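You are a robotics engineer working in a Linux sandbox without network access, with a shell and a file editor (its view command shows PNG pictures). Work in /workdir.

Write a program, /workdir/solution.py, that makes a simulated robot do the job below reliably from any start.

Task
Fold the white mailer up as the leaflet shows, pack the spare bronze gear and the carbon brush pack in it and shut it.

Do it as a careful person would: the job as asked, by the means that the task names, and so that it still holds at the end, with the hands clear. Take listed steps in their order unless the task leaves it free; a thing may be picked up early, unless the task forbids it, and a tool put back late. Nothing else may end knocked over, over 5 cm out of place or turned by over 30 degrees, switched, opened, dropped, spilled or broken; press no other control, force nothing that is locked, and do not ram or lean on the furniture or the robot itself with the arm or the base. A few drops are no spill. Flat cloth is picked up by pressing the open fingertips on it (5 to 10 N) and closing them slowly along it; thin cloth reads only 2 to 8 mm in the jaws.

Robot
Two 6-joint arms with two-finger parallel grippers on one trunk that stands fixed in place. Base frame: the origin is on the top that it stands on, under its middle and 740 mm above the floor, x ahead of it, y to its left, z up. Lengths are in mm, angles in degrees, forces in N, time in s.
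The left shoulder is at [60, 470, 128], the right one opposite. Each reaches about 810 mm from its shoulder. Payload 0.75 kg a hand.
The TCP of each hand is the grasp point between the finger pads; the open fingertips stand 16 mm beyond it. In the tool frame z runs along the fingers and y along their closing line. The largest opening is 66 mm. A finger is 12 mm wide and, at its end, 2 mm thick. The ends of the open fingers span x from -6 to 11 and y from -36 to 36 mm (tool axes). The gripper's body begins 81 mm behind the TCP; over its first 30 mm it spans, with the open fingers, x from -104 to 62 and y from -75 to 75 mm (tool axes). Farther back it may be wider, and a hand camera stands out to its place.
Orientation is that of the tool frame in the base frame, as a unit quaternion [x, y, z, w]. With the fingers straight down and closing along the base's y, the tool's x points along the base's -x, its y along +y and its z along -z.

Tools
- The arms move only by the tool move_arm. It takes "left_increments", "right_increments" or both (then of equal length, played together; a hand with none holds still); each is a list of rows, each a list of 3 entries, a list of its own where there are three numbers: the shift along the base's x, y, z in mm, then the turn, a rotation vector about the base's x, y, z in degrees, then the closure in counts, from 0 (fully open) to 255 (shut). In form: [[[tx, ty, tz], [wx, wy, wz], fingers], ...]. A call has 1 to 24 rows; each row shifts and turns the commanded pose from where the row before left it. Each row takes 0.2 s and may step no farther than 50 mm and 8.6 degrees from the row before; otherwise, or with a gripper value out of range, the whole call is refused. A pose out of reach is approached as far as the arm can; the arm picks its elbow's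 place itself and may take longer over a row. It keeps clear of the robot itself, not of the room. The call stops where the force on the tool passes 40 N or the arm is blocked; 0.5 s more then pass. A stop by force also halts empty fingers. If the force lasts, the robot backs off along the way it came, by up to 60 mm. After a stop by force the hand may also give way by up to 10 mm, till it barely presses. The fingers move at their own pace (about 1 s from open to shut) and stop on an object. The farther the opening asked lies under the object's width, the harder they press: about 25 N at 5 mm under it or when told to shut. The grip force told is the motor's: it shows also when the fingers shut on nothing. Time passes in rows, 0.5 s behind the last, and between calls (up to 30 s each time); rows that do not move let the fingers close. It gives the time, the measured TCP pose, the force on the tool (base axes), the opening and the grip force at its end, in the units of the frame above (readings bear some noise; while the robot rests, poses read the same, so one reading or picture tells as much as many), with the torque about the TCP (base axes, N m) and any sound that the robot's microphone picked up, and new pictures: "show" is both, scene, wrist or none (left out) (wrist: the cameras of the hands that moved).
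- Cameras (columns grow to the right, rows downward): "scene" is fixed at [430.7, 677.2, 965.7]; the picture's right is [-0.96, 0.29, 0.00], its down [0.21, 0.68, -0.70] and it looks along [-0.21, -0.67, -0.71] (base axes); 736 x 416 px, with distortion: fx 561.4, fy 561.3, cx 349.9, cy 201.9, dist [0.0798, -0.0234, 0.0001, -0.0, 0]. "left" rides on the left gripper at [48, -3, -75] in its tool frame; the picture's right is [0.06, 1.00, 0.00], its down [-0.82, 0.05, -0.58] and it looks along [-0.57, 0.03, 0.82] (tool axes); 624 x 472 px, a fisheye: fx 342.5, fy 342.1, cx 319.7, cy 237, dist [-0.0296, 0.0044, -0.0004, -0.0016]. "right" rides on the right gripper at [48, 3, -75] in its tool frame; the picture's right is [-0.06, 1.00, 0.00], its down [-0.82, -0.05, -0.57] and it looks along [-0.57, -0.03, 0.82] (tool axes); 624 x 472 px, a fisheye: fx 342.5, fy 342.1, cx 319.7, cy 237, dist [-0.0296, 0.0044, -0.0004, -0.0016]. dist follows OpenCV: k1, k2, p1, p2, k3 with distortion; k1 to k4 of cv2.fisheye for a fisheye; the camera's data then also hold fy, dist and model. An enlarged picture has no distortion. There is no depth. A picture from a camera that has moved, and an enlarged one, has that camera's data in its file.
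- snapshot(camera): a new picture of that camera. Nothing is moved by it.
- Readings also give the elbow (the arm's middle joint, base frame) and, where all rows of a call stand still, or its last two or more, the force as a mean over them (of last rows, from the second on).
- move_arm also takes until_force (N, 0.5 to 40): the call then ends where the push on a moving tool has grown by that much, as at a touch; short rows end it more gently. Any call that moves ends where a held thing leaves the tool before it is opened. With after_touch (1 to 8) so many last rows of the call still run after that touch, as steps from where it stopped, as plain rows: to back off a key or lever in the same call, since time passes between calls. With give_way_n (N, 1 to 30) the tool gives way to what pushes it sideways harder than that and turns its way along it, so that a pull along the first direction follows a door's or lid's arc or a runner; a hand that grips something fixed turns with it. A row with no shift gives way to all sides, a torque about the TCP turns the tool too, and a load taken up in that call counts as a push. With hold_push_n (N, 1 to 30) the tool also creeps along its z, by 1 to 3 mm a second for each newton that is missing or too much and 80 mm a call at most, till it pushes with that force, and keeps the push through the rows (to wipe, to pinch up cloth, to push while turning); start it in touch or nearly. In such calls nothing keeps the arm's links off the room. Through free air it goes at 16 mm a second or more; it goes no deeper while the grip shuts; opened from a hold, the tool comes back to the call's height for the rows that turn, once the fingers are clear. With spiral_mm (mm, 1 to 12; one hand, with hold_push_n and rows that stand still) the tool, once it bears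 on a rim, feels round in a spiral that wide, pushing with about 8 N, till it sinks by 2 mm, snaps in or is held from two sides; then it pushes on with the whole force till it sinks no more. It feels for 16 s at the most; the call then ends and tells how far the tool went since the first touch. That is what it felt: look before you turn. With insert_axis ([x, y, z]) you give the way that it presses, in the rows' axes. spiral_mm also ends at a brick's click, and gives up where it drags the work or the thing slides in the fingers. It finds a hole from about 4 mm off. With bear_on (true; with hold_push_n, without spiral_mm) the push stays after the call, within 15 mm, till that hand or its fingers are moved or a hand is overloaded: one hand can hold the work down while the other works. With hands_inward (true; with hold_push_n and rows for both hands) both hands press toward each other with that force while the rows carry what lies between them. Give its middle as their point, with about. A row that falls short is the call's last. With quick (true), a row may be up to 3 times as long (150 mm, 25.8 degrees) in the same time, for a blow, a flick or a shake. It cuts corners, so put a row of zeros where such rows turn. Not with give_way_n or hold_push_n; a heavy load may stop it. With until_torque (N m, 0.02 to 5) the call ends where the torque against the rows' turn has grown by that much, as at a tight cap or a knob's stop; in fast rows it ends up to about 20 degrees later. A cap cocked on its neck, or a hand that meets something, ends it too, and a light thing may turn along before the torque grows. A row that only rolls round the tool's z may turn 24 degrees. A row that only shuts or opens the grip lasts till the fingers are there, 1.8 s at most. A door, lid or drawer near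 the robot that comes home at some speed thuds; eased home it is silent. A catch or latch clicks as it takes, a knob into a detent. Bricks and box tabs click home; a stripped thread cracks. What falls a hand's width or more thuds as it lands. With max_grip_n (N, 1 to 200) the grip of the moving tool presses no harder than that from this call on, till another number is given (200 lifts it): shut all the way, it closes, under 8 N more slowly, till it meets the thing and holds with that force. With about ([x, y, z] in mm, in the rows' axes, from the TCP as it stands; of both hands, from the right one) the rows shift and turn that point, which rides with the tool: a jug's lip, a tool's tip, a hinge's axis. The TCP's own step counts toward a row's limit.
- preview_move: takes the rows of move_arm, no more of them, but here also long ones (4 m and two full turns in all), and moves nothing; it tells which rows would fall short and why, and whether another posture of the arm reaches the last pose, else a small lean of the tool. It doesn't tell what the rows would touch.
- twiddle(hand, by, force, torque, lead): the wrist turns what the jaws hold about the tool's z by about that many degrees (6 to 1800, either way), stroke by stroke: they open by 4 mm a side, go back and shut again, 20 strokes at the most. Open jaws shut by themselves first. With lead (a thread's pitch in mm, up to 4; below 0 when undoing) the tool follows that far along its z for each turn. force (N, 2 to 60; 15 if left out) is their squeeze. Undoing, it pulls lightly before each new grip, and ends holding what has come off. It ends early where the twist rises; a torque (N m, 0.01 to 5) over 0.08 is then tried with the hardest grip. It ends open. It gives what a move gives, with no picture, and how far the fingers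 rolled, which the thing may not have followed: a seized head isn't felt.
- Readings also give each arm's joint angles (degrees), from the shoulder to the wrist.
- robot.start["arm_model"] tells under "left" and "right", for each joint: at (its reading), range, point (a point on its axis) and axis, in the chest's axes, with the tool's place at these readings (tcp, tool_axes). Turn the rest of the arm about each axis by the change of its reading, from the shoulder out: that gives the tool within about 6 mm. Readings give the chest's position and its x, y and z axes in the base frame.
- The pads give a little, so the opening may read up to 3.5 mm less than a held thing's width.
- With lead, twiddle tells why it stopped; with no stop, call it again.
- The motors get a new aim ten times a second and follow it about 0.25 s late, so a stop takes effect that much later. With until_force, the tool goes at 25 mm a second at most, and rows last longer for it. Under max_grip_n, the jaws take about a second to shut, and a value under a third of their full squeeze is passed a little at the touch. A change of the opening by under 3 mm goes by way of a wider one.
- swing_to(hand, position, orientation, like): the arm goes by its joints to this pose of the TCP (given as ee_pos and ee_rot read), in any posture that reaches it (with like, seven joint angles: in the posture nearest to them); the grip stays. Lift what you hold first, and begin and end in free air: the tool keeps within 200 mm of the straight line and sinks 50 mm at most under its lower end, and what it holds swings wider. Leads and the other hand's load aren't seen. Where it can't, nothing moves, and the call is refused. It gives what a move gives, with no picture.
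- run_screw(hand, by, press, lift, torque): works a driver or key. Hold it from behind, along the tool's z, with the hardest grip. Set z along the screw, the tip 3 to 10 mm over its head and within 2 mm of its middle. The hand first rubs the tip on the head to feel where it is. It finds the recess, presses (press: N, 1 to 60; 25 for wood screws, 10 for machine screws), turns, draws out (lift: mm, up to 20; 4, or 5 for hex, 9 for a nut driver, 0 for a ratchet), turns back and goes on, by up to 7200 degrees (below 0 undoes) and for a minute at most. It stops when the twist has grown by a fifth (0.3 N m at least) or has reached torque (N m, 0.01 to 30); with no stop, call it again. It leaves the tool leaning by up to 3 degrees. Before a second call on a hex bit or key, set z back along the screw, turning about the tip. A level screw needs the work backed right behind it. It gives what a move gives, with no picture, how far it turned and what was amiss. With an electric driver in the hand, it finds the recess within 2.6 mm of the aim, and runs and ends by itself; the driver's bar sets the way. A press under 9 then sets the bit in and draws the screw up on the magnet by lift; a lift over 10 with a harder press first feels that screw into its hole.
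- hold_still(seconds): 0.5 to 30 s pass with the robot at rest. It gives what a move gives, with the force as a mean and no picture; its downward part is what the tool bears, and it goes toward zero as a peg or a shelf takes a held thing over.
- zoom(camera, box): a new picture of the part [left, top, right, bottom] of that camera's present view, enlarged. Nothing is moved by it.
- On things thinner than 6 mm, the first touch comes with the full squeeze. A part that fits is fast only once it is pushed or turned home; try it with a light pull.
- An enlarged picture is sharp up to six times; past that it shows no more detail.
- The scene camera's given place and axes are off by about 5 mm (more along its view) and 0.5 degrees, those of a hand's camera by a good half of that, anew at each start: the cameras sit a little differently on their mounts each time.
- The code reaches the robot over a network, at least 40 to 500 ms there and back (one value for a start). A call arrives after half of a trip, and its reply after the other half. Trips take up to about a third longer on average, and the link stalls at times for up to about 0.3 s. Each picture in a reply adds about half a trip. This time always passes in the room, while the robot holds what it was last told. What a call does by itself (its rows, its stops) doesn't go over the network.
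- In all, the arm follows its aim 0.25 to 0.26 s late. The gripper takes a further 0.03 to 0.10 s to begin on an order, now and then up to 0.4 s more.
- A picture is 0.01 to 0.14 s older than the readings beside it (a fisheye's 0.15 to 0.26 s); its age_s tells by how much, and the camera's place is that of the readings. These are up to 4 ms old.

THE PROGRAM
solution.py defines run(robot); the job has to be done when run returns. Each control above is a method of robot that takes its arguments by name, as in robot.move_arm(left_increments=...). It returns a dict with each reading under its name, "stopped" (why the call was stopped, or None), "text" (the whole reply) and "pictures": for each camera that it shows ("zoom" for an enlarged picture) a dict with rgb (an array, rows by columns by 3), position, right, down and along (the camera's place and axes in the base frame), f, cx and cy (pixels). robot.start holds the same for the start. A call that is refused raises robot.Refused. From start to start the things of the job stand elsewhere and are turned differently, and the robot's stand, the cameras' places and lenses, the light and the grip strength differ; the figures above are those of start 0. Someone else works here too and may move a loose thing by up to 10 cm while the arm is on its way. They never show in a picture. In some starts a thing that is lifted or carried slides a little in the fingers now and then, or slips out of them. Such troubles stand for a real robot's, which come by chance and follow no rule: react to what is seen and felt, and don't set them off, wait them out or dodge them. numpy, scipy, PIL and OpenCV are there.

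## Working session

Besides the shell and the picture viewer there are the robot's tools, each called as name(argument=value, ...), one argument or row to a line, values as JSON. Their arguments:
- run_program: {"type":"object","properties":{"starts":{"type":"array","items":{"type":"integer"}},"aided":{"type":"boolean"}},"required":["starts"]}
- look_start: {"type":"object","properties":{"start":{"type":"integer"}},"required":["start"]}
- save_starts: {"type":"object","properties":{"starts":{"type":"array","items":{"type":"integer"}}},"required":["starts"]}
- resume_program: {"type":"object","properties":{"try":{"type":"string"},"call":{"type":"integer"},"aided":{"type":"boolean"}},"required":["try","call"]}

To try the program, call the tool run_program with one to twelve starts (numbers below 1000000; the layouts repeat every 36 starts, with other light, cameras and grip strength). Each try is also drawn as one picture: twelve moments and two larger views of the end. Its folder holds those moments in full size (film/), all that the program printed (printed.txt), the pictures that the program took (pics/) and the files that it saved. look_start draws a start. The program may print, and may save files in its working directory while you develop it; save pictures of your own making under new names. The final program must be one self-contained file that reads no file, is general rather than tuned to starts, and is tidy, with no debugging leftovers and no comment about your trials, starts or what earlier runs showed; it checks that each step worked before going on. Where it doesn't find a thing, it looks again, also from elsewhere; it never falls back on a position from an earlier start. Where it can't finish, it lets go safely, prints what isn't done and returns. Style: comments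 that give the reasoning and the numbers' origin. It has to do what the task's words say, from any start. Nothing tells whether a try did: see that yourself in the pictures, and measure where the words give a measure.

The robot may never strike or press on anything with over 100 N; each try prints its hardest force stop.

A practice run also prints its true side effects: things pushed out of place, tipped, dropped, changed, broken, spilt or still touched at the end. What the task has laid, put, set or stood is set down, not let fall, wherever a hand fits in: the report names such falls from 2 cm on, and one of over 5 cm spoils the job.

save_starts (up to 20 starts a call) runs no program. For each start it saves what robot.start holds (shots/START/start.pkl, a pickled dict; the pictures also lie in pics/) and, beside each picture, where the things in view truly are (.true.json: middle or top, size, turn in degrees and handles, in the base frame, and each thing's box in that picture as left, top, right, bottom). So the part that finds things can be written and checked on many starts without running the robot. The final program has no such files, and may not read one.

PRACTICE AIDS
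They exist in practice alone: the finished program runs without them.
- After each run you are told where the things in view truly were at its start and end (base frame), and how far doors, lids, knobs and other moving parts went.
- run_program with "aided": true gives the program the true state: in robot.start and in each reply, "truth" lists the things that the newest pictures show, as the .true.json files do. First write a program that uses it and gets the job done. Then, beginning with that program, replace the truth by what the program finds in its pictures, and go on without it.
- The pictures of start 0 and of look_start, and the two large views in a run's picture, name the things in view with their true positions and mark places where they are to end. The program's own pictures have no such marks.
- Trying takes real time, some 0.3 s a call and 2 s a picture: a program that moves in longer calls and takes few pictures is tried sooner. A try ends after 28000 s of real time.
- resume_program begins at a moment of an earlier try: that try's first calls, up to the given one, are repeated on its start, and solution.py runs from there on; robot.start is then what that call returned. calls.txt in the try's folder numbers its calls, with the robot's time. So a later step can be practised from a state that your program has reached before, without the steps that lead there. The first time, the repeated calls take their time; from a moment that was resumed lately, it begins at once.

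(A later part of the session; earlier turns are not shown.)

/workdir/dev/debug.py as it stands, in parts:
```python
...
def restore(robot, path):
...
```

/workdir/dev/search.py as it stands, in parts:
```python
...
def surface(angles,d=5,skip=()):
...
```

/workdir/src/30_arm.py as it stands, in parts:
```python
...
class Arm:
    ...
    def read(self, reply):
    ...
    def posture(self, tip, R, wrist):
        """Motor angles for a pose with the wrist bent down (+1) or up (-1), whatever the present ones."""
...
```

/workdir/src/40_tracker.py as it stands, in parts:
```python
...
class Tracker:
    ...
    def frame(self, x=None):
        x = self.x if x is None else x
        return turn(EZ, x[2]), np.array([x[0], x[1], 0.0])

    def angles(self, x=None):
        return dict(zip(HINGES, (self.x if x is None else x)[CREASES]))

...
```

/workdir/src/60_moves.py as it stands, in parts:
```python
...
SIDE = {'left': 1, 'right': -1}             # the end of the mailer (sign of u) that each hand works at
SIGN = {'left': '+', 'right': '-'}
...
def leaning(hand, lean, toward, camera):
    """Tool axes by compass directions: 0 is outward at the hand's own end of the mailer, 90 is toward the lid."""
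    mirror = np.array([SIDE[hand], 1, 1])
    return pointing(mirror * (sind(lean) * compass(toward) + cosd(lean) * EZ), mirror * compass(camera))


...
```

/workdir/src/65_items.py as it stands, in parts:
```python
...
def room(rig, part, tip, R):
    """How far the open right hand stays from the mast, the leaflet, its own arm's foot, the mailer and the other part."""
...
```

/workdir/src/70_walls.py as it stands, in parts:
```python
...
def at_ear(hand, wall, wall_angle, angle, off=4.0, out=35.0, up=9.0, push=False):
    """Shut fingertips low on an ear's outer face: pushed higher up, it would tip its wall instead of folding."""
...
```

```bash
cd /workdir; cat src/20_mailer.py src/40_tracker.py src/62_looking.py
```

```text
# ---------------------------------------------------------------- the mailer
# Mailer frame: origin under the floor's middle, u along the long side, v toward the lid, z up.
# The outline was measured on rectified pictures of the flat blank (mm).
CARD = 3.0


def make_panels():
    """name -> (parent, point on the crease, crease axis, outline, indices of the outline's sides that are no cut)."""
    def flip(points, su, sv=1):
        return [(su * u, sv * v) for u, v in points]

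    notch = [(10.6, -106.2), (9, -100.7), (4.5, -96.5)]
    corner = [(66.8, 200.7), (66.8, 230.5), (65.2, 238), (60.6, 244.8), (53.5, 249.4), (46, 251)]
    ear = [(80, 52), (120.3, 52), (124.3, 56), (124.3, 88), (99.6, 102.8), (80, 104)]
    wing = [(72, 109), (80, 110), (88, 113.5), (95, 118), (103.8, 126.3), (112, 136.5), (120, 149), (120, 176),
            (72, 193.6)]
    panels = {
        'floor': (None, (0, 0), (1, 0), [(83.3, 49), (-83.3, 49), (-83.3, -49), (83.3, -49)], (0, 1, 2, 3)),
        'front': ('floor', (0, -49), (-1, 0), [(80, -49), (-80, -49), (-80, -106.2)] + flip(notch, -1)
                  + [(0, -95.5)] + notch[::-1] + [(80, -106.2)], (0, 1, 10)),
        'back': ('floor', (0, 49), (1, 0), [(79.7, 49), (79.7, 107), (-79.7, 107), (-79.7, 49)], (0, 1, 2, 3)),
        'lid': ('back', (0, 107), (1, 0), [(72, 107), (72, 200.7), (-72, 200.7), (-72, 107)], (0, 1, 2, 3)),
        'flap': ('lid', (0, 200.7), (1, 0), corner + flip(corner, -1)[::-1], (11,)),
    }
    for s, k in ((1, '+'), (-1, '-')):
        axis = (0, -s)
        panels.update({
            'front ear' + k: ('front', (80 * s, 0), axis, flip(ear, s, -1), (5,)),
            'back ear' + k: ('back', (80 * s, 0), axis, flip(ear, s), (5,)),
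            'outer' + k: ('floor', (83.3 * s, 0), axis,
                          flip([(83.3, 50), (83.3, -50), (141.3, -50), (141.3, 50)], s), (0, 2)),
            'top' + k: ('outer' + k, (141.3 * s, 0), axis,
                        flip([(141.3, 45.7), (141.3, -45.7), (148.1, -45.4), (148.1, 45.4)], s), (0, 2)),
            'inner' + k: ('top' + k, (148.1 * s, 0), axis,
                          flip([(148.1, 45.4), (148.1, -45.4), (202.7, -42.7), (202.7, -11), (202.7, 11),
                                (202.7, 42.7)], s), (0, 3)),
            'wing' + k: ('lid', (71.6 * s, 0), axis, flip(wing, s), (8,)),
        })
    return {name: (parent, np.array([*at, CARD / 2]), np.array([*axis, 0.0]), np.array(outline, float), joined)
            for name, (parent, at, axis, outline, joined) in panels.items()}


PANELS = make_panels()
HINGES = list(PANELS)[1:]
SLOTS = [np.array([(73.9 * s, 10.9), (78.4 * s, 10.9), (78.4 * s, -10.9), (73.9 * s, -10.9)]) for s in (1, -1)]


def panel_poses(angles):
    """name -> (R, t) that carries a point of the flat blank to its place at these crease angles (degrees)."""
    poses = {'floor': (np.eye(3), np.zeros(3))}
    for name in HINGES:
        parent, at, axis = PANELS[name][:3]
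        Rp, tp = poses[parent]
        R = spin(axis, angles.get(name, 0.0))
        poses[name] = (Rp @ R, Rp @ (at - R @ at) + tp)
    return poses


def outline_samples(outline, skip=(), hole=False, gap=4.0):
    """Rows (u, v, outward normal) every few mm along an outline."""
    after = np.roll(outline, -1, 0)
    sense = np.sign(np.sum(outline[:, 0] * after[:, 1] - outline[:, 1] * after[:, 0])) * (-1 if hole else 1)
    rows = []
    for i, (a, b) in enumerate(zip(outline, after)):
        length = np.linalg.norm(b - a)
        if i not in skip and length >= gap:
            n = int(length / gap)
            rows += [[*(a + (b - a) * (k + .5) / n), sense * (b - a)[1] / length, -sense * (b - a)[0] / length]
                     for k in range(n)]
    return np.array(rows).reshape(-1, 4)


CUT_EDGES = {name: outline_samples(panel[3], panel[4]) for name, panel in PANELS.items()}
CUT_EDGES['floor'] = np.vstack([outline_samples(slot, hole=True) for slot in SLOTS])


def crease_samples(name):
    """Points along a panel's own crease, and the way from there into the panel."""
    _, at, axis, outline, _ = PANELS[name]
    into = np.cross(EZ, axis)
    near = np.abs((outline - at[:2]) @ into[:2]) < 1
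    along = (outline[near] - at[:2]) @ axis[:2]
    return at + np.arange(along.min() + 4, along.max() - 3, 4)[:, None] * axis, into


CREASE_LINES = {name: crease_samples(name) for name in HINGES}


# ---------------------------------------------------------------- seeing
# One Kalman filter holds the mailer's place (x, y, yaw), its creases, both arms' calibration and the
# scene camera's error. Every picture is matched against the mailer's cut edges.
PLACE = slice(0, 3)
CREASES = slice(3, 3 + len(HINGES))
ARM_STATE = {'left': slice(19, 35), 'right': slice(35, 51)}
SCENE_STATE = slice(51, 57)
STATES = 57


def finger_rim():
    """Points and directions along three edges of each open finger, as its own camera sees them (tool frame)."""
    edges = np.array([[(15.3, 47.3, -14.9), (8.85, 35.3, 15.1)], [(8.85, 32.8, 15.1), (-.6, 32.8, 15.1)],
                      [(-.6, 32.8, 15.1), (-10.7, 35.4, -14.9)]])
    t = np.linspace(.12, .88, 8)[:, None]
    points = [(a + t * (b - a)) * [1, s, 1] for s in (1, -1) for a, b in edges]
    ways = [np.tile(s * unit(b - a) * [1, s, 1], (len(t), 1)) for s in (1, -1) for a, b in edges]
    return np.vstack(points), np.vstack(ways)


RIM, RIM_WAY = finger_rim()


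class Tracker:
    def __init__(self, arms):
        self.arms = arms
        self.x = np.zeros(STATES)
        spread = np.zeros(STATES)
        for hand in HANDS:
            self.x[ARM_STATE[hand]], spread[ARM_STATE[hand]] = ARM_MEAN, ARM_SPREAD
        spread[SCENE_STATE] = np.r_[[6.0] * 3, np.radians([0.5] * 3)]
        self.P = np.diag(spread ** 2)
        self.loosen(CREASES, 1e-3)

    def loosen(self, index, spread):
        """Forget what is known of some states, down to this spread."""
        index = np.arange(STATES)[index]
        self.P[index, :] = self.P[:, index] = 0
        self.P[index, index] = np.square(spread)

    def put(self, x, y, yaw, mm, degrees):
        self.x[PLACE] = x, y, yaw
        self.loosen(PLACE, [mm, mm, np.radians(degrees)])

    def may_have_slid(self, mm, degrees):
        self.P[PLACE, PLACE] += np.diag(np.square([mm, mm, np.radians(degrees)]))

    def expect(self, spread, **angles):
        for name, angle in angles.items():
            i = CREASES.start + HINGES.index(name)
            self.x[i] = angle
            self.loosen([i], spread)

    def frame(self, x=None):
        x = self.x if x is None else x
        return turn(EZ, x[2]), np.array([x[0], x[1], 0.0])

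    def angles(self, x=None):
        return dict(zip(HINGES, (self.x if x is None else x)[CREASES]))

    def camera_pose(self, cam, source, x=None):
        """True pose of a picture's camera; states beyond the filter's own are this picture's joint play."""
        x = self.x if x is None else x
        if source == 'scene':
            return cam.p + x[SCENE_STATE][:3], exp_rot(x[SCENE_STATE][3:]) @ cam.R
        arm, c = self.arms[source], x[ARM_STATE[source]]
        play = x[STATES:] if len(x) > STATES else 0.0
        p0, R0 = arm.forward(cam.q)[:2]
        p, R = arm.forward(cam.q + arm.error(cam.q, c) + play)[:2]
        return p + R @ (R0.T @ (cam.p - p0) + c[10:13]), R @ exp_rot(c[13:]) @ R0.T @ cam.R

    def camera_twists(self, cam, source, x):
        """Shift (about the origin) and turn of the camera for a unit change of each state."""
        out = np.zeros((len(x), 6))
        p = self.camera_pose(cam, source, x)[0]
        if source == 'scene':
            mount, first = np.eye(3), SCENE_STATE.start
        else:
            arm, first = self.arms[source], ARM_STATE[source].start
            _, mount, _, axes, points = arm.forward(cam.q + arm.error(cam.q, x[ARM_STATE[source]]))
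            joints = np.c_[np.cross(points, axes), axes]
            out[first:first + 6] = out[STATES:] = joints
            out[first + 6:first + 10] = (joints * arm.load(cam.q)[:, None])[1:5]
            first += 10
        out[first:first + 3, :3] = mount.T
        out[first + 3:first + 6] = np.c_[np.cross(p, mount.T), mount.T]
        return out

    def edges(self, x, eye):
        """The cut edges and folded outlines seen from a point: places, tangents, outward normals, state Jacobians,
        and whether the picture must darken outward there (card in front of card may be the darker of the two)."""
        M, origin = self.frame(x)
        poses = {n: (M @ R, M @ t + origin) for n, (R, t) in panel_poses(self.angles(x)).items()}
        parts, names = [], list(poses)
        for i, (name, (R, t)) in enumerate(poses.items()):
            e = CUT_EDGES[name]
            height = CARD if (R.T @ (eye - t))[2] > CARD / 2 else 0.0       # of the face toward the camera
            at, normal = np.c_[e[:, :2], np.full(len(e), height)] @ R.T + t, e[:, 2:] @ R[:, :2].T
            ray = (eye - at) / np.linalg.norm(eye - at, axis=1, keepdims=True)
            part = np.c_[at, normal, np.cross(normal, R[:, 2]), np.full((len(e), 2), i), (ray * normal).sum(1) > .3]
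            parts.append(part[np.abs(ray @ R[:, 2]) > 0.15])
            if name != 'floor':
                # A crease is an outline where both its panels lie to the same side of the line of sight.
                parent, (at, into), axis = PANELS[name][0], CREASE_LINES[name], R @ PANELS[name][2]
                at = at @ R.T + t
                side = np.cross(axis, eye - at)
                side /= np.linalg.norm(side, axis=1, keepdims=True)
                a, b = side @ R @ into, -side @ poses[parent][0] @ into
                normal = -np.sign(a + b)[:, None] * side
                part = np.c_[at + CARD / 2 * normal, normal, np.tile([*axis, i, names.index(parent), 0], (len(at), 1))]
                parts.append(part[a * b > 0.02])
        points, normals, tangents, owners, cut = np.split(np.vstack(parts), [3, 6, 9, 11], axis=1)
        ray, owner = eye - points, owners[:, 0]
        seen, backed = np.ones(len(points), bool), np.zeros(len(points), bool)
        for i, (name, (R, t)) in enumerate(poses.items()):
            local, to_eye = (points - t) @ R, ray @ R
            along = (CARD / 2 - local[:, 2]) / np.where(np.abs(to_eye[:, 2]) < 1e-6, 1e-6, to_eye[:, 2])
            hit = (owners != i).all(1) & (sample(*panel_mask(name, local[:, :2] + along[:, None] * to_eye[:, :2])) > 0)
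            seen &= ~(hit & (along > 0) & (along < 1))
            backed |= hit & (along <= 0)
        J = np.zeros((len(points), 3, CREASES.stop))
        J[:, 0, 0] = J[:, 1, 1] = 1
        J[:, :, 2] = np.cross(EZ, points - origin)
        for i, name in enumerate(PANELS):
            while name != 'floor':
                parent, at, axis = PANELS[name][:3]
                R, t = poses[name]
                J[owner == i, :, CREASES.start + HINGES.index(name)] = np.radians(
                    np.cross(R @ axis, points[owner == i] - R @ at - t))
                name = parent
        return points[seen], tangents[seen], normals[seen], J[seen], (~backed | (cut[:, 0] > 0))[seen]

    def linearise(self, cam, source, x):
        """Pixel places and pixel normals of the visible edges, and how the states shift them along these."""
        pose = self.camera_pose(cam, source, x)
        points, tangents, normals, J, darkens = self.edges(x, pose[0])
        px = cam.project(points, pose)
        D = np.stack([cam.project(points + .1 * e, pose) - px for e in np.eye(3)], -1) / .1
        across = np.einsum('nij,nj->ni', D, tangents)[:, ::-1] * [1, -1]
        across /= np.linalg.norm(across, axis=1, keepdims=True) + 1e-9
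        g = np.einsum('ni,nij->nj', across, D)
        sense = np.sign((g * normals).sum(1))[:, None]
        across, g = across * sense, g * sense
        H = -np.c_[g, np.cross(points, g)] @ self.camera_twists(cam, source, x).T
        H[:, :CREASES.stop] = np.einsum('nj,njk->nk', g, J)
        inside = (px > 0).all(1) & (px < cam.rgb.shape[1::-1]).all(1) & ((points - pose[0]) @ pose[1][:, 2] > 15)
        return px[inside], across[inside], H[inside], darkens[inside]

    def match(self, cam, source, seed=0):
        """Fit the states to one picture. Returns (edge points that agree, edge points in view, x, P)."""
        light, clear = edge_images(cam.rgb)
        x0, P0 = self.x, self.P
        if source != 'scene':
            x0 = np.r_[x0, np.zeros(6)]
            P0 = np.block([[P0, np.zeros((STATES, 6))], [np.zeros((6, STATES)), np.diag(JOINT_PLAY ** 2)]])
        values, vectors = np.linalg.eigh(P0 / np.outer(*[np.sqrt(np.diag(P0))] * 2))
        root = np.sqrt(np.diag(P0))[:, None] * vectors * np.sqrt(np.maximum(values, 0))
        # y is the change of the states in units of their spread, so its prior is the unit normal.
        y, rng = np.zeros(len(x0)), np.random.default_rng(seed)
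        px, across, H, darkens = self.linearise(cam, source, x0)
        if len(px) < 15:
            return 0, 0, self.x, self.P
        reach = 2.5 * np.percentile(np.linalg.norm(H @ root, axis=1), 90)
        while reach > 8:
            # Too unsure for nearest-edge matching: try many likely states against the blurred picture.
            G = H @ root
            _, size, modes = np.linalg.svd(G, full_matrices=False)
            size = size[:8] / np.sqrt(len(px))
            tries = rng.normal(size=(2500, len(size))) * np.minimum(1.2, reach / 2.5 / size) @ modes[:len(size)]
            tries[0] = 0
            s = np.arange(-int(2 * reach), int(2 * reach) + 1.0)
            gain = step_profiles(cv2.GaussianBlur(light, (0, 0), reach / 14), clear, px, across, darkens, s, reach / 8)
            shift = np.clip(np.rint(tries @ G.T - s[0]), 0, len(s) - 1).astype(int)
            score = np.clip(gain, -.1, .3)[np.arange(len(px)), shift].sum(1) - .3 * ((y + tries) ** 2).sum(1)
            y = y + tries[np.argmax(score)]
            px, across, H, darkens = self.linearise(cam, source, x0 + root @ y)
            if len(px) < 15:
                return 0, 0, self.x, self.P
            reach *= 0.55
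        for reach in (8, 6, 4, 3, 2):
            s = np.arange(-reach - 1, reach + 1.1, .5)
            gain = step_profiles(light, clear, px, across, darkens, s, .5) * np.exp(-.5 * (s / reach) ** 2)
            k, i = gain[:, 1:-1].argmax(1) + 1, np.arange(len(px))
            a, b, c = gain[i, k - 1], gain[i, k], gain[i, k + 1]
            offset = s[k] + .25 * np.clip((a - c) / (a - 2 * b + c - 1e-9), -2, 2)
            in_view = sample(clear, px) > .9
            found = in_view & (b > .04)
            G, r, step = (H @ root)[found], offset[found], np.zeros(len(y))
            for _ in range(6):
                # Neighbouring points err together, so each counts as good to 1.5 px only.
                w = 1 / (1 + ((r - G @ step) / (.15 * reach + .2)) ** 2) / 1.5 ** 2
                A = G.T @ (G * w[:, None]) + np.eye(len(y))
                step = np.linalg.solve(A, G.T @ (w * r) - y)
            y = y + step
            fits = np.abs(r - G @ step) < 1
            agree, expected = int(fits.sum()), int((in_view & darkens).sum() + (fits & ~darkens[found]).sum())
            if reach > 2:
                px, across, H, darkens = self.linearise(cam, source, x0 + root @ y)
                if len(px) < 15:
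                    return 0, 0, self.x, self.P
        P = root @ np.linalg.solve(A, root.T)
        return agree, expected, (x0 + root @ y)[:STATES], P[:STATES, :STATES]

    def see_fingers(self, cam, hand):
        """The open fingers' outline shows how the camera truly sits on the hand."""
        p, R = self.arms[hand].forward(cam.q)[:2]
        pose = R.T @ (cam.p - p), R.T @ cam.R
        light = np.log(cv2.GaussianBlur(cam.rgb.max(2).astype(np.float32), (0, 0), .8) + 15)
        across = (cam.project(RIM + .1 * RIM_WAY, pose) - cam.project(RIM, pose))[:, ::-1] * [1, -1]
        across /= np.linalg.norm(across, axis=1, keepdims=True)
        shift = np.zeros(3)
        for count, mm, half in ((9, 1.0, 3.0), (4, .25, 1.5), (4, .08, 1.0)):
            tries = shift + mm * (np.indices([2 * count + 1] * 3).reshape(3, -1).T - count)
            px = cam.project(RIM - tries[:, None], pose)
            score = np.clip(sample(light, px - half * across) - sample(light, px + half * across), -.3, .8).mean(1)
            shift = tries[score.argmax()]
        if score.max() < 0.25:
            return False
        H = np.zeros((3, STATES))
        H[:, ARM_STATE[hand].stop - 6:ARM_STATE[hand].stop] = np.c_[np.eye(3), -skew(TIP - pose[0])]
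        gain = self.P @ H.T @ np.linalg.inv(H @ self.P @ H.T + 0.3 ** 2 * np.eye(3))
        self.accept(self.x + gain @ (shift - H @ self.x), self.P - gain @ H @ self.P)
        log(hand, 'fingers', shift, score.max())  # DEV
        return True

    def accept(self, x, P):
        self.x, self.P = x, (P + P.T) / 2 + 1e-12 * np.eye(STATES)
        for hand in HANDS:
            self.arms[hand].calibration = x[ARM_STATE[hand]]

    def update(self, cam, source, share=0.6):
        """Take a picture in if enough of the edges in view agree with it."""
        agree, in_view, x, P = max((self.match(cam, source, seed) for seed in range(2)), key=lambda m: m[0])
        good = agree >= max(15, share * in_view)
        if good:
            self.accept(x, P)
        debug_match(self, cam, source, agree, in_view, good, x)  # DEV
        return good


MASK_ORIGIN = np.array([-215.0, -115.0])    # a corner beyond the flat blank; the masks have 1 px per mm
MASKS = {}
for _name, _panel in PANELS.items():
    MASKS[_name] = cv2.fillPoly(np.zeros((376, 431), np.uint8), [np.rint(_panel[3] - MASK_ORIGIN).astype(np.int32)], 1)


def panel_mask(name, points):
    return MASKS[name], points - MASK_ORIGIN


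def edge_images(rgb):
    """The weakest colour channel (only white card is bright in it), and where the black robot isn't."""
    light = rgb.min(2).astype(np.float32)
    dark = (rgb.max(2) < 0.3 * np.percentile(light, 97)).astype(np.uint8)
    dark = cv2.dilate(cv2.morphologyEx(dark, cv2.MORPH_OPEN, np.ones((9, 9))), np.ones((7, 7)))
    clear = np.zeros_like(light)
    clear[3:-3, 3:-3] = 1 - dark[3:-3, 3:-3]
    return np.log(cv2.GaussianBlur(light, (0, 0), 0.7) + 20), clear


def step_profiles(light, clear, px, across, darkens, s, half):
    """How much the picture darkens outward, at offsets s along each edge point's normal."""
    inner = px[:, None] + (s - half)[None, :, None] * across[:, None]
    outer = px[:, None] + (s + half)[None, :, None] * across[:, None]
    step = (sample(light, inner) - sample(light, outer)) * sample(clear, inner) * sample(clear, outer)
    return np.where(darkens[:, None], step, np.abs(step))


# ---------------------------------------------------------------- looking about
def search(rig, cam, source, yaws):
    """Look for the mailer all over a picture; what was known stays if it isn't found there."""
    tracker = rig.tracker
    known = tracker.x.copy(), tracker.P.copy()
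    tracker.put(*search_mailer(tracker, cam, source, yaws), 14, 2.5)
    if tracker.update(cam, source):
        return True
    tracker.accept(*known)
    return False


def locate(rig, *sources):
    """Bring the mailer's place up to date. It may have slid farther than reckoned, or someone may have moved it."""
    if any(rig.look(*sources)):
        return
    for source in ('scene', *sources):
        cam = rig.picture(source)
        rig.tracker.may_have_slid(6, 2)
        if rig.tracker.update(cam, source) or search(rig, cam, source, rig.tracker.x[2] + np.radians(np.arange(-45, 46, 3))):
            rig.look(*sources)
            return
    raise Trouble('the mailer is not to be seen')


def overlooking(hand, x=220, y=265):
    """High over the hand's own side of the table, with its camera looking straight down (base frame)."""
    return Aim((x, SIDE[hand] * y, 235), pointing(spin(EY, 25) @ EZ, -EX), OPEN)


def note_parts(rig, cam, source):
    """Remember the parts that a picture shows well. The scene camera is far off, so its word only fills gaps."""
    for name, (place, score) in spot_parts(rig.tracker, cam, source).items():
        if name not in rig.places if source == 'scene' else score > .7:
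            rig.places[name] = place


def find_blank(rig):
    """Find the flat blank with the arms drawn aside; where that fails, look from other places."""
    yaws = np.radians(np.arange(0, 360, 3.0))
    for x, y in ((220, 265), (300, 400), (200, 150)):
        rig.move(frame=BASE, **{hand: overlooking(hand, x, y) for hand in HANDS})
        if any(search(rig, rig.picture(source), source, yaws) for source in ('scene', *HANDS)):
            return
    raise Trouble('the mailer is not to be seen')


def squared_up(rig):
    """The mailer's frame, turned square to the robot and kept off the mast: for poses that only look."""
    x, y = rig.tracker.x[:2]
    return turn(EZ, np.pi / 2), np.array([max(x, 185), min(y, 100), 0])


def calibrate(rig):
    """The readings are off by degrees. Views of the blank from postures like those of the work show by how much."""
    frame = squared_up(rig)
    for i, (u, v, z, lean, toward, camera) in enumerate(((135, 10, 150, 0, 0, 0), (120, -20, 110, 25, 0, 70), (130, 20, 100, 30, 0, -70),
                                                         (125, -60, 90, 25, -45, 0), (160, 0, 70, 25, 0, 0))):
        rig.move(frame=frame, **{hand: Aim((u * s, v, z), leaning(hand, lean, toward, camera), OPEN) for hand, s in SIDE.items()})
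        for hand in HANDS:
            cam = rig.picture(hand)
            if i in (0, 4):
                rig.tracker.see_fingers(cam, hand)
            rig.tracker.update(cam, hand)
    for h in HANDS:  # DEV
        c = rig.arms[h].calibration; log(h, np.degrees(c[:10]), c[10:13], np.degrees(c[13:]))  # DEV
```

```bash
cd /workdir; cat src/75_hems.py src/80_lid.py; cat dev/clear.py dev/search.py dev/off.py
```

```text
# ---------------------------------------------------------------- side walls
class Hem:
    """One side wall (outer wall, narrow top, inner wall with its tab) and the hand that rolls it over."""
    V = -25         # this far toward the front, the hand's small camera stays clear of the standing lid

    def __init__(self, rig, hand):
        self.rig, self.hand, self.s = rig, hand, SIDE[hand]
        self.names = [part + SIGN[hand] for part in ('outer', 'top', 'inner')]

    def axes(self, lean):
        return leaning(self.hand, lean, 0, 90)

    def point(self, angles, along, z=CARD / 2):
        """The point of the inner wall that lies this far from its crease."""
        return on_panel(self.names[2], (self.s * (148.1 + along), self.V, z), **dict(zip(self.names, angles)))

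    def move(self, step, *aims, **more):
        return self.rig.move(step=step, touch=HANDS, **{self.hand: list(aims)}, **more)

    def held(self, *angles, strut=0.0):
        """The inner wall between the jaws, pushed along the outer wall toward the floor's crease."""
        push = strut * np.array([-self.s * cosd(angles[0]), 0, -sind(angles[0])])
        return Aim(self.point(angles, 13), self.axes(90 - sum(angles)), SHUT, push)

    def grasp(self):
        flap = Flap(self.names[2], (202.7 * self.s, self.V), (-self.s, 0), 57, 1.0, behind=self.names[:2])
        get_under(self.rig, self.hand, flap, self.axes(15), self.axes(33))
        R = self.axes(35)
        self.move(10, *[by_finger(self.point((o, 3, i), along, 0), R, opening, self.s * EX)
                        for o, i, along, opening in ((6, 38, 44, 66), (9, 42, 35, 52), (10, 42, 24, 38), (10, 42, 14, 24))])
        self.move(4, Aim(self.point((12, 3, 40), 13), R, closure(14)))
        self.rig.grip(self.hand, SHUT)

    def reach(self):
        """How far the fingertips are from the floor's crease."""
        return np.linalg.norm((self.rig.local(self.hand)[0] - (83.3 * self.s, 0, CARD / 2))[::2])

    def break_top(self):
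        """Left to itself, the inner crease takes all the bend. Pushed end-on, the narrow top buckles instead."""
        self.move(12, self.held(35, 5, 40), self.held(65, 3, 25), self.held(96, 0, 10))
        checkpoint(self.rig, 'g' + self.hand[0])  # DEV
        self.move(12, self.held(70, 8, 35), self.held(54, 12, 56, strut=3))
        self.move(6, self.held(54, 14, 58, strut=7))
        start = self.reach()
        for newton in (11, 14, 16, 18, 20):
            self.move(3, self.held(54, 20, 54, strut=newton))
            log('   r', round(self.reach() - start, 1))  # DEV
            if self.reach() < start - 8:
                break
        checkpoint(self.rig, 'h' + self.hand[0])  # DEV
        self.move(12, self.held(50, 85, -5), self.held(45, 65, 0))
        R, point = self.axes(-18), self.point((45, 65, 0), 13)
        self.rig.move(step=20, **{self.hand: [Aim(point - back * R[:, 2], R, closure(opening))
                                              for back, opening in ((0, 25), (20, 50), (55, 62))]})

    def outer(self, u, z, opening, lean):
        return by_finger(np.array([self.s * u, self.V, z]), self.axes(lean), opening, self.s * EX)

    def astride(self, height, top, inner, along):
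        """One fingertip on the upright outer wall, the other on the back of the inner wall."""
        a, b = np.array([85.3 * self.s, self.V, height]), self.point((90, top, inner), along, -.5)
        lean = np.degrees(np.arctan2(b[2] - a[2], abs(b[0] - a[0])))
        return Aim((a + b) / 2, self.axes(lean), closure(np.linalg.norm(b - a)))

    def roll(self):
        """The outer finger stands the wall up while the inner one rolls the inner wall over the ears and down."""
        self.rig.move(step=25, **{self.hand: [self.outer(175, 95, 62, 20), self.outer(185, 45, 62, 33)]})
        self.move(10, self.outer(160, 45, 62, 33), self.outer(118, 44, 49, 33))
        self.move(10, self.outer(100, 44, 47, 33), self.outer(85.3, 44, 47, 31))
        self.move(7, self.astride(40, 70, 45, 36))
        self.move(7, self.astride(30, 78, 58, 40))
        checkpoint(self.rig, 'o' + self.hand[0])  # DEV
        self.move(7, self.astride(17, 86, 72, 47))
        checkpoint(self.rig, 'p' + self.hand[0])  # DEV
        self.move(4, Aim((77.5 * self.s, self.V, 13), self.axes(0), closure(17)))

    def latch(self):
        """Pinched against the ears, the tab stands over its slot, and a little drag downward sends it home."""
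        self.rig.clicks = 0
        for path in ([(9, 13), (7, 11), (7, 8)], [(13, 22), (6, 22), (6, 10)], [(13, 16), (4, 16), (4, 6)]):
            self.move(4, *[Aim((78 * self.s, self.V, z), self.axes(0), closure(w)) for w, z in path])
            if self.rig.clicks:
                break
        self.move(10, *[Aim((80 * self.s, self.V, z), self.axes(0), closure(w)) for w, z in ((14, 14), (30, 18), (45, 80))])
        if not self.rig.clicks:
            raise Trouble("a side wall's tab has not clicked into its slot")
        self.rig.tracker.expect(1, **dict(zip(self.names, (89.5, 83, 96.5))))
        self.rig.tracker.expect(.5, **{wall + ' ear' + SIGN[self.hand]: 89.5 for wall in ('front', 'back')})
        self.rig.tracker.may_have_slid(3, 1.5)

    def hold(self):
        """Hold the box down by this finished wall."""
        top = np.array([80 * self.s, -5, 61.5])
        over = lying(self.hand, top + 15 * EZ, 45, lean=66)
        self.rig.move(**{self.hand: [Aim(over.tip - 20 * over.R[:, 2] + 10 * EZ, over.R, over.grip), over]})
        self.move(5, lying(self.hand, top + 2 * EZ, 45, lean=66), lying(self.hand, top, 45, 15, 66))


# ---------------------------------------------------------------- the lid
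def at_lid(hand, angles, opening=0.0, out=0.0, push=0.0):
    """A hand astride the standing lid, from the side; it can hold the box down through it."""
    R = leaning(hand, 62, 0, 180)
    return Aim(on_panel('lid', (SIDE[hand] * 46, 160, CARD / 2), **angles) - out * R[:, 2], R, closure(opening), -push * EZ)


def fold_wing(rig, hand, angles):
    """Sweep a wing round with the front finger until it lies against the lid, with the other finger behind that.

    Pinched flat like this, it springs back to about square, and then finds its way into the box by itself.
    """
    s, wing, R = SIDE[hand], 'wing' + SIGN[hand], leaning(hand, 62, 0, 180)
    behind = on_panel('lid', (60 * s, 160, -1), **angles)[1]

    def at(angle, off=1.0, out=40.0, slack=4.0):
        point = on_panel(wing, (s * (71.6 + out), 160, -off), **{**angles, wing: angle})
        return by_finger(point, R, max(behind + slack - point[1], 25 if angle < 90 else 0), -EY)

    start = at(angles[wing], 16)
    rig.move(**{hand: [Aim(start.tip + (45 * s, -25, 10), R, start.grip), Aim(start.tip + 30 * s * EX, R), start]})
    rig.move(step=10, touch=HANDS, **{hand: [at(a, out=44) for a in range(15, 91, 15)] + [at(a) for a in (105, 120)]
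                                      + [at(135, 1, 36), at(150, 1, 33, 2), at(165, 1, 30, 0)]})
    return rig.grip(hand, SHUT) > 4.3       # two layers of card read about 6 mm, one about 2


def at_flap(angles, flap, opening=0.0, out=0.0):
    """The right hand, level, at the side edge of the tuck flap."""
    R, t = panel_poses({**angles, 'flap': flap})['flap']
    return Aim(R @ (-56 - out, 226, CARD / 2) + t, np.column_stack([R[:, 1], np.cross(EX, R[:, 1]), EX]), closure(opening))


def fold_flap(rig, angles):
    """Turn the tuck flap well past square. It keeps about half of that, and its spring later holds the lid shut."""
    first = at_flap(angles, 0, 40, 40)
    rig.move(right=[Aim(first.tip + (-40, -20, 10), leaning('right', 55, -15, 130), first.grip), first])
    rig.move(step=15, right=at_flap(angles, 0, 40))
    held = rig.grip('right', SHUT) > 1
    rig.move(step=12, touch=HANDS, right=[at_flap(angles, a) for a in range(20, 141, 20)])
    rig.move(step=20, touch=HANDS, right=[at_flap(angles, a) for a in (110, 85, 68)] + [at_flap(angles, 68, 25), at_flap(angles, 68, 30, 45)])
    rig.move(right=Aim((-165, 15, 150), leaning('right', 70, 0, 180)))
    rig.tracker.expect(7, flap=68)
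    return held


def fold_wings(rig):
    """One hand backs the lid while the other folds its wing; the lid would tilt before a wing bends."""
    angles = rig.tracker.angles()
    rig.move(left=[Aim((150, 10, 140), leaning('left', 55, -15, 130), closure(40)), at_lid('left', angles, 40, 95), at_lid('left', angles, 40, 70)])
    rig.move(step=15, left=at_lid('left', angles, 40))
    rig.grip('left', SHUT)
    rig.move(step=5, left=at_lid('left', angles, push=9))
    good = fold_flap(rig, angles)
    checkpoint(rig, 'f')  # DEV
    good &= fold_wing(rig, 'right', angles)
    rig.move(step=15, touch=HANDS, left=[at_lid('left', angles), at_lid('left', angles, 25), at_lid('left', angles, 30, 95)],
             right=Aim(rig.local('right')[0], leaning('right', 62, 0, 180), SHUT, -9 * EZ))
    checkpoint(rig, 'v')  # DEV
    good &= fold_wing(rig, 'left', angles)
    rig.ease('right')
    paths = {}
    for hand in HANDS:
        rear = at_lid(hand, angles).tip + 5 * EY
        paths[hand] = [by_finger(rear + SIDE[hand] * out * EX, leaning(hand, 62, 0, 180), opening, EY)
                       for out, opening in ((0, 12), (5, 32), (20, 50), (45, 60), (90, 60))]
    rig.move(step=15, touch=HANDS, **paths)
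    rig.move(**{hand: [Aim((145 * s, 0, 115), leaning(hand, 50, -15, 120)), Aim((150 * s, -20, 115), leaning(hand, 25, 0, 60), OPEN)]
                for hand, s in SIDE.items()})
    rig.tracker.expect(7, **{'wing+': 95, 'wing-': 95})
    rig.tracker.expect(4, lid=angles['lid'])
    rig.tracker.may_have_slid(3, 2)
    return good


def astride_lid(angles, rise, flap, above=0.0, off=0.0, push=0.0):
    """The right hand's fingertips on the lid, which rises by this angle, and on its flap."""
    angles = {**angles, 'lid': 180 - angles['back'] - rise, 'flap': flap}
    a, b = on_panel('lid', (-5, 172, -above), **angles), on_panel('flap', (-5, 232, -off), **angles)
    R = leaning('right', np.degrees(np.arctan2(a[2] - b[2], a[1] - b[1])), -90, 0)
    return Aim((a + b) / 2, R, closure(min(66, np.linalg.norm(a - b))), push * unit(on_panel('back', (-5, 107, 0), **angles) - b))


def on_lid(angles, rise, opening, lean, above=0.0, push=0.0):
    """The right hand's rear fingertip on the lid's back; the hand leans toward the front."""
    point = on_panel('lid', (-5, 172, -above), **{**angles, 'lid': 180 - angles['back'] - rise})
    aim = by_finger(point, leaning('right', lean, -90, 0), opening, EY)
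    aim.force = -push * EZ
    return aim


def shut_lid(rig):
    angles = rig.tracker.angles()
    rise, flap = 180 - angles['back'] - angles['lid'], angles['flap']
    # The creases would tip the light box over, so two fingertips hold it down, just outside the wing's way.
    R, top = leaning('left', 70, 0, 0), np.array([79, 12, 66.5])
    over = on_lid(angles, rise, 0, -3, 20)
    rig.move(left=Aim(top + (10, 0, 14), R, closure(55)),
             right=[Aim((-130, 50, 190), leaning('right', 10, 0, 0), SHUT), Aim(over.tip + 55 * EZ, over.R), over])
    rig.move(step=5, left=[Aim(top + 2 * EZ, R), Aim(top, R, force=-15 * EZ)])
    checkpoint(rig, 'p')  # DEV
    rig.move(step=10, touch=HANDS, right=[on_lid(angles, r, 0, lean, above) for r, lean, above in ((rise, -5, 8), (75, -15, 3), (60, -25, 1), (44, -33, 0))]
             + [on_lid(angles, 43, 50, -33), astride_lid(angles, 45, flap, 0, 5)])
    see(rig, 'zoom', w=110, at=(0, 0, 80))  # DEV
    rig.move(step=5, touch=HANDS, right=[astride_lid(angles, 45, f) for f in (80, 96, 114)])
    see(rig, 'zoom', w=110, at=(0, 0, 80))  # DEV
    checkpoint(rig, 'q')  # DEV
    rig.move(step=4, touch=HANDS, right=[astride_lid(angles, r, 114) for r in (38, 32, 27, 23)])
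    see(rig, 'zoom', w=110)  # DEV
    checkpoint(rig, 'r')  # DEV
    rig.move(step=6, touch=HANDS, right=[on_lid(angles, *place) for place in
                                         ((22, 55, 25, 0, 1), (18, 66, 8, 0, 2), (10, 66, 0, 0, 2), (0, 66, -5, 0, 3), (-3, 66, -5, 0, 4))])
    see(rig, 'zoom', w=110)  # DEV
    checkpoint(rig, 's')  # DEV
    rig.move(step=8, right=[on_lid(angles, 0, 66, -5, above) for above in (3, 25, 70)])
    rig.move(right=Aim((-150, -20, 130), leaning('right', 25, 0, 45)))
    withdraw(rig, 'left')
# exec after off.py: check(rig,hand,[(aim,angles)...]) prints joint angles and the nearest panel per hand part
from scipy.spatial import cKDTree
def boxpts(lo,hi,d=7):
    g=[np.linspace(a,b,max(2,int((b-a)/d)+1)) for a,b in zip(lo,hi)]
    P=np.stack(np.meshgrid(*g),-1).reshape(-1,3); return P[((P==lo)|(P==hi)).any(1)]
def finger(w,s):
    P=[]
    for b in np.r_[0:20:2.5,20:80:5]:
        yi=w/2+.087*b; yo=w/2+np.interp(b,[0,50,80],[1.5,21,25]); x0,x1=np.interp(b,[0,65],[-3,-25]),np.interp(b,[0,65],[8,30])
        P+=[(x,s*y,14.5-b) for x in np.linspace(x0,x1,4) for y in (yi,yo)]
    return np.array(P)
BODY=dict(rail=boxpts((-20,-76,-102),(20,76,-72)),cam=boxpts((35,-15,-95),(62,15,-70)),d405=boxpts((-110,-22,-130),(-55,22,-85)),wrist=boxpts((-35,-35,-215),(35,35,-102),12))
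def cloud(arm,q,w):
    tip,R=arm.pose(q); p=tip-R@TIP
    parts={k:p+v@R.T for k,v in dict(BODY,fp=finger(w,1),fm=finger(w,-1)).items()}
    return parts
def paneldist(P,name,pose):
    R,t=pose; L=(P-t)@R; out=PANELS[name][3].astype(np.float32); dz=np.abs(L[:,2]-1.5)-1.5
    best=99
    for i in np.where(dz<8)[0]:
        d=-cv2.pointPolygonTest(out,(float(L[i,0]),float(L[i,1])),True)
        best=min(best,np.hypot(max(d,0),max(dz[i],0)) if (d>0 or dz[i]>0) else max(d,dz[i]))
    return best

def check(rig,hand,items,other=None,fing=True):
    arm=rig.arms[hand]; M,o=rig.tracker.frame(); q=arm.aim.copy(); last=rig.goal[hand]
    for aim,ang in items:
        a=aim.moved(M,o)
        for t in np.linspace(0,1,12)[1:]:
            b=last.toward(a,t); q2=arm.solve(b.tip,b.R,q)
            if q2 is None: print('UNREACHABLE',np.round(aim.tip),np.degrees(q)); return
            q=q2
        last=a; C=cloud(arm,q,66*(1-(aim.grip or 0)/255)); out=[]
        poses={k:(M@R,M@t+o) for k,(R,t) in panel_poses(dict(rig.tracker.angles(),**ang)).items()}
        for k,P in C.items():
            if k[0]=='f': 
                if not fing: continue
                P=P[np.linalg.norm(P-a.tip,axis=1)>18]
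            d,n=min((paneldist(P,n,poses[n]),abbr(n)) for n in PANELS)
            if P[:,2].min()<min(d,25): d,n=P[:,2].min(),'table'
            if d<(25 if n=='table' else 12): out.append(f'{k}-{n} {d:.0f}')
            m=(np.hypot(P[:,0],P[:,1])-np.where(P[:,2]<70,45,25)).min()
            if m<25: out.append(f'{k}-mast {m:.0f}')
        if other is not None:
            oa=rig.arms[OTHER[hand]]; g=other.moved(M,o); D=cloud(oa,oa.posture(g.tip,g.R,1),66*(1-(other.grip or 0)/255))
            d=cKDTree(np.vstack(list(D.values()))).query(np.vstack(list(C.values())))[0].min()
            if d<30: out.append(f'HANDS {d:.0f}')
        print({abbr(k):round(v) for k,v in ang.items()},np.round(aim.tip).astype(int),np.degrees(q).astype(int),', '.join(out))
# exec after off.py + clear.py.  scan(rig,hand,tip,angles,w,...) ranks hand orientations by clearance
def surface(angles,d=5,skip=()):
    out=[];names=[]
    for n,(R,t) in panel_poses(angles).items():
        if n in skip: continue
        o=PANELS[n][3]; lo,hi=o.min(0),o.max(0)
        g=np.stack(np.meshgrid(*[np.linspace(a,b,max(2,int((b-a)/d)+1)) for a,b in zip(lo,hi)]),-1).reshape(-1,2)
        g=g[[cv2.pointPolygonTest(o.astype(np.float32),(float(a),float(b)),True)>=-.5 for a,b in g]]
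        g=np.vstack([g,outline_samples(o)[:,:2]]); out.append(np.c_[g,np.full(len(g),1.5)]@R.T+t); names+=[abbr(n)]*len(g)
    return np.vstack(out),names
def parts_at(tip,R,w):
    return {k:tip-R@TIP+v@R.T for k,v in dict(BODY,fp=finger(w,1),fm=finger(w,-1)).items()}
def room(rig,tree,names,tip,R,w,near=22,fscale=3,extra=None):
    M,o=rig.tracker.frame(); worst=(99,'')
    for k,P in parts_at(tip,R,w).items():
        f=1
        if k[0]=='f': P=P[(tip-P)@R[:,2]>near]; f=fscale
        d,i=tree.query(P,distance_upper_bound=60); j=d.argmin(); B=P@M.T+o
        c=[(P[:,2].min()*f,k+'-table'),((np.hypot(B[:,0],B[:,1])-np.where(B[:,2]<70,48,28)).min(),k+'-mast')]
        if np.isfinite(d[j]): c.append(((d[j]-1.5)*f,k+'-'+names[i[j]]))
        worst=min(worst,*c)
    return worst
def scan(rig,hand,tipf,angles,w=0,leans=range(10,66,8),tows=range(-90,91,15),cams=range(-120,121,20),top=6,skip=(),other=None,**kw):
    S,names=surface(dict(rig.tracker.angles(),**angles),skip=skip)
    if other is not None:
        O=np.vstack(list(parts_at(other.tip,other.R,66*(1-(other.grip or 0)/255)).values())); S=np.vstack([S,O]); names=names+['HAND']*len(O)
    tree=cKDTree(S); M,o=rig.tracker.frame(); res=[]
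    for l in leans:
        for t in tows:
            for c in cams:
                R=leaning(hand,l,t,c); tip=tipf(R) if callable(tipf) else np.array(tipf,float)
                res.append((room(rig,tree,names,tip,R,w,**kw),l,t,c,tip))
    res.sort(key=lambda r:-r[0][0]); n=0
    for (d,what),l,t,c,tip in res[:400]:
        q=rig.arms[hand].posture(M@tip+o,M@leaning(hand,l,t,c),1)
        if q is None or np.degrees(q[4])<14: continue
        print(f'  {d:.0f} {what} lean {l} toward {t} cam {c}',np.degrees(q).astype(int)); n+=1
        if n>=top: break
# offline helpers: exec the library, load a checkpoint
import glob,os,pickle,sys
os.chdir('/tmp')
exec(''.join(open(f).read() for f in sorted(glob.glob('/workdir/src/*.py')))+open('/workdir/dev/debug.py').read()+open('/workdir/dev/common.py').read())
class FR:
    def __init__(s,n=32): s.start=pickle.load(open(f'/workdir/shots/{n}/start.pkl','rb'))
import json
def loadcam(p,rig=None,h=None):
    c=json.load(open(p[:-4]+'.json')); c['rgb']=cv2.imread(p)[:,:,::-1].copy(); cam=Camera(c)
    if h:   # joint angles from the camera's pose
        arm=rig.arms[h]; st=rig.robot.start; c0=Camera(st['pictures'][h]); a0=Arm(st,h); p0,R0=a0.forward(a0.q)[:2]
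        Rm=R0.T@c0.R; pm=R0.T@(c0.p-p0); R=cam.R@Rm.T; p=cam.p-R@pm; q=arm.q.copy()
        for i in range(60):
            p1,R1,J=arm.forward(q)[:3]; W=np.array([1,1,1,200,200,200.]); J=J*W[:,None]
            d=np.linalg.solve(J.T@J+4*np.eye(6),J.T@(W*np.r_[p-p1,log_rot(R@R1.T)])); q+=d*min(1,.3/(abs(d).max()+1e-12))
        cam.q=q
    return cam
```

```bash
cd /workdir; cat > /tmp/e1.py <<'EOF'
for f in ('off','clear','search'): exec(open(f'/workdir/dev/{f}.py').read())
rig=restore(FR(13),'/workdir/runs/073_start49/ck_raise_walls.pkl')
def ev(hand,wall,tilts,knots,w0=74,verbose=True):
    s=SIDE[hand]; ear=wall+' ear'+SIGN[hand]; out=[]
    for a,off,up in [(-8,34,14)]+[(a,4,9) for a in range(-8,151,10)]:
        worst=(99,'')
        for wa,wg in ((w0,0),(w0+7,20)):
            ang=dict(rig.tracker.angles(),**{wall:wa,ear:a,'wing'+SIGN[hand]:wg})
            S,names=surface(ang,skip=(ear,'floor','outer+','outer-','top+','top-','inner+','inner-')); tree=cKDTree(S)
            tip=at_ear(hand,wall,w0+2,a,off=off,up=up).tip; tip[2]=max(tip[2],8)
            R=leaning(hand,*(np.interp(a,knots,v) for v in tilts))
            worst=min(worst,room(rig,tree,names,tip,R,0,fscale=2))
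        M,o=rig.tracker.frame(); q=rig.arms[hand].posture(M@tip+o,M@R,1)
        out.append(f'{a}:{worst[0]:.0f}{worst[1] if worst[0]<12 else ""}'+('(X)' if q is None else f'(q{np.degrees(q[4]):.0f})' if q[4]<.25 else ''))
    print(hand,tilts,' '.join(out))
for h in ('right','left'):
    ev(h,'back',((45,38),(-10,-45),(10,60)),(30,150))
    ev(h,'back',((60,58,38),(-10,-30,-45),(10,40,60)),(30,90,150))
    ev(h,'back',((56,52,38),(-15,-35,-45),(-30,0,60)),(30,90,150))
    ev(h,'back',((45,45,38),(-25,-45,-45),(-30,0,60)),(30,90,150))
EOF
python3 /tmp/e1.py
```

```text
right ((45, 38), (-10, -45), (10, 60)) -8:4d405-w- -8:12d405-w- 2:16 12:21 22:25 32:23 42:15 52:11rail-w- 62:-0rail-w- 72:-1rail-w- 82:1rail-w- 92:-0rail-w- 102:8rail-w- 112:16 122:14 132:12rail-fe- 142:5cam-w-
right ((60, 58, 38), (-10, -30, -45), (10, 40, 60)) -8:0rail-table -8:0rail-table 2:1rail-table 12:3rail-table 22:4rail-table 32:4rail-table 42:-1rail-table 52:-3rail-table 62:-3rail-table 72:-3rail-table 82:-2rail-table 92:-0rail-table 102:7rail-table 112:14 122:12 132:11rail-fe- 142:8cam-w-
right ((56, 52, 38), (-15, -35, -45), (-30, 0, 60)) -8:5cam-table -8:5cam-table(X) 2:7cam-table(X) 12:8cam-table(X) 22:10cam-table(X) 32:11cam-table(X) 42:13 52:16 62:18 72:20 82:15 92:10rail-fe- 102:7rail-fe- 112:4rail-fe- 122:2rail-fe- 132:0rail-fe- 142:6rail-fe-
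right ((45, 45, 38), (-25, -45, -45), (-30, 0, 60)) -8:7d405-w- -8:8d405-w- 2:11d405-w- 12:15 22:17 32:18 42:20 52:24 62:20 72:17 82:13 92:10rail-fe- 102:8rail-fe- 112:6rail-fe- 122:3rail-fe- 132:0rail-fe- 142:5rail-fe-
left ((45, 38), (-10, -45), (10, 60)) -8:4d405-w+ -8:12d405-w+ 2:16 12:21 22:25 32:23 42:15 52:11rail-w+ 62:-0rail-w+ 72:-1rail-w+ 82:1rail-w+ 92:-0rail-w+ 102:8rail-w+ 112:16 122:14 132:12rail-fe+ 142:5cam-w+
left ((60, 58, 38), (-10, -30, -45), (10, 40, 60)) -8:0rail-table -8:0rail-table 2:1rail-table 12:3rail-table 22:4rail-table 32:4rail-table 42:-1rail-table 52:-3rail-table 62:-3rail-table 72:-3rail-table 82:-2rail-table 92:-0rail-table 102:7rail-table 112:14 122:12 132:11rail-fe+ 142:8cam-w+
left ((56, 52, 38), (-15, -35, -45), (-30, 0, 60)) -8:5cam-table(X) -8:5cam-table(X) 2:7cam-table(X) 12:8cam-table(X) 22:10cam-table(X) 32:11cam-table 42:13 52:16 62:18 72:20 82:15 92:10rail-fe+ 102:7rail-fe+ 112:4rail-fe+ 122:2rail-fe+ 132:-0rail-fe+ 142:6rail-fe+
left ((45, 45, 38), (-25, -45, -45), (-30, 0, 60)) -8:7d405-w+ -8:8d405-w+ 2:11d405-w+ 12:15 22:17 32:18 42:20 52:24 62:20 72:17 82:13 92:10rail-fe+ 102:8rail-fe+ 112:6rail-fe+ 122:3rail-fe+ 132:0rail-fe+ 142:5rail-fe+
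```

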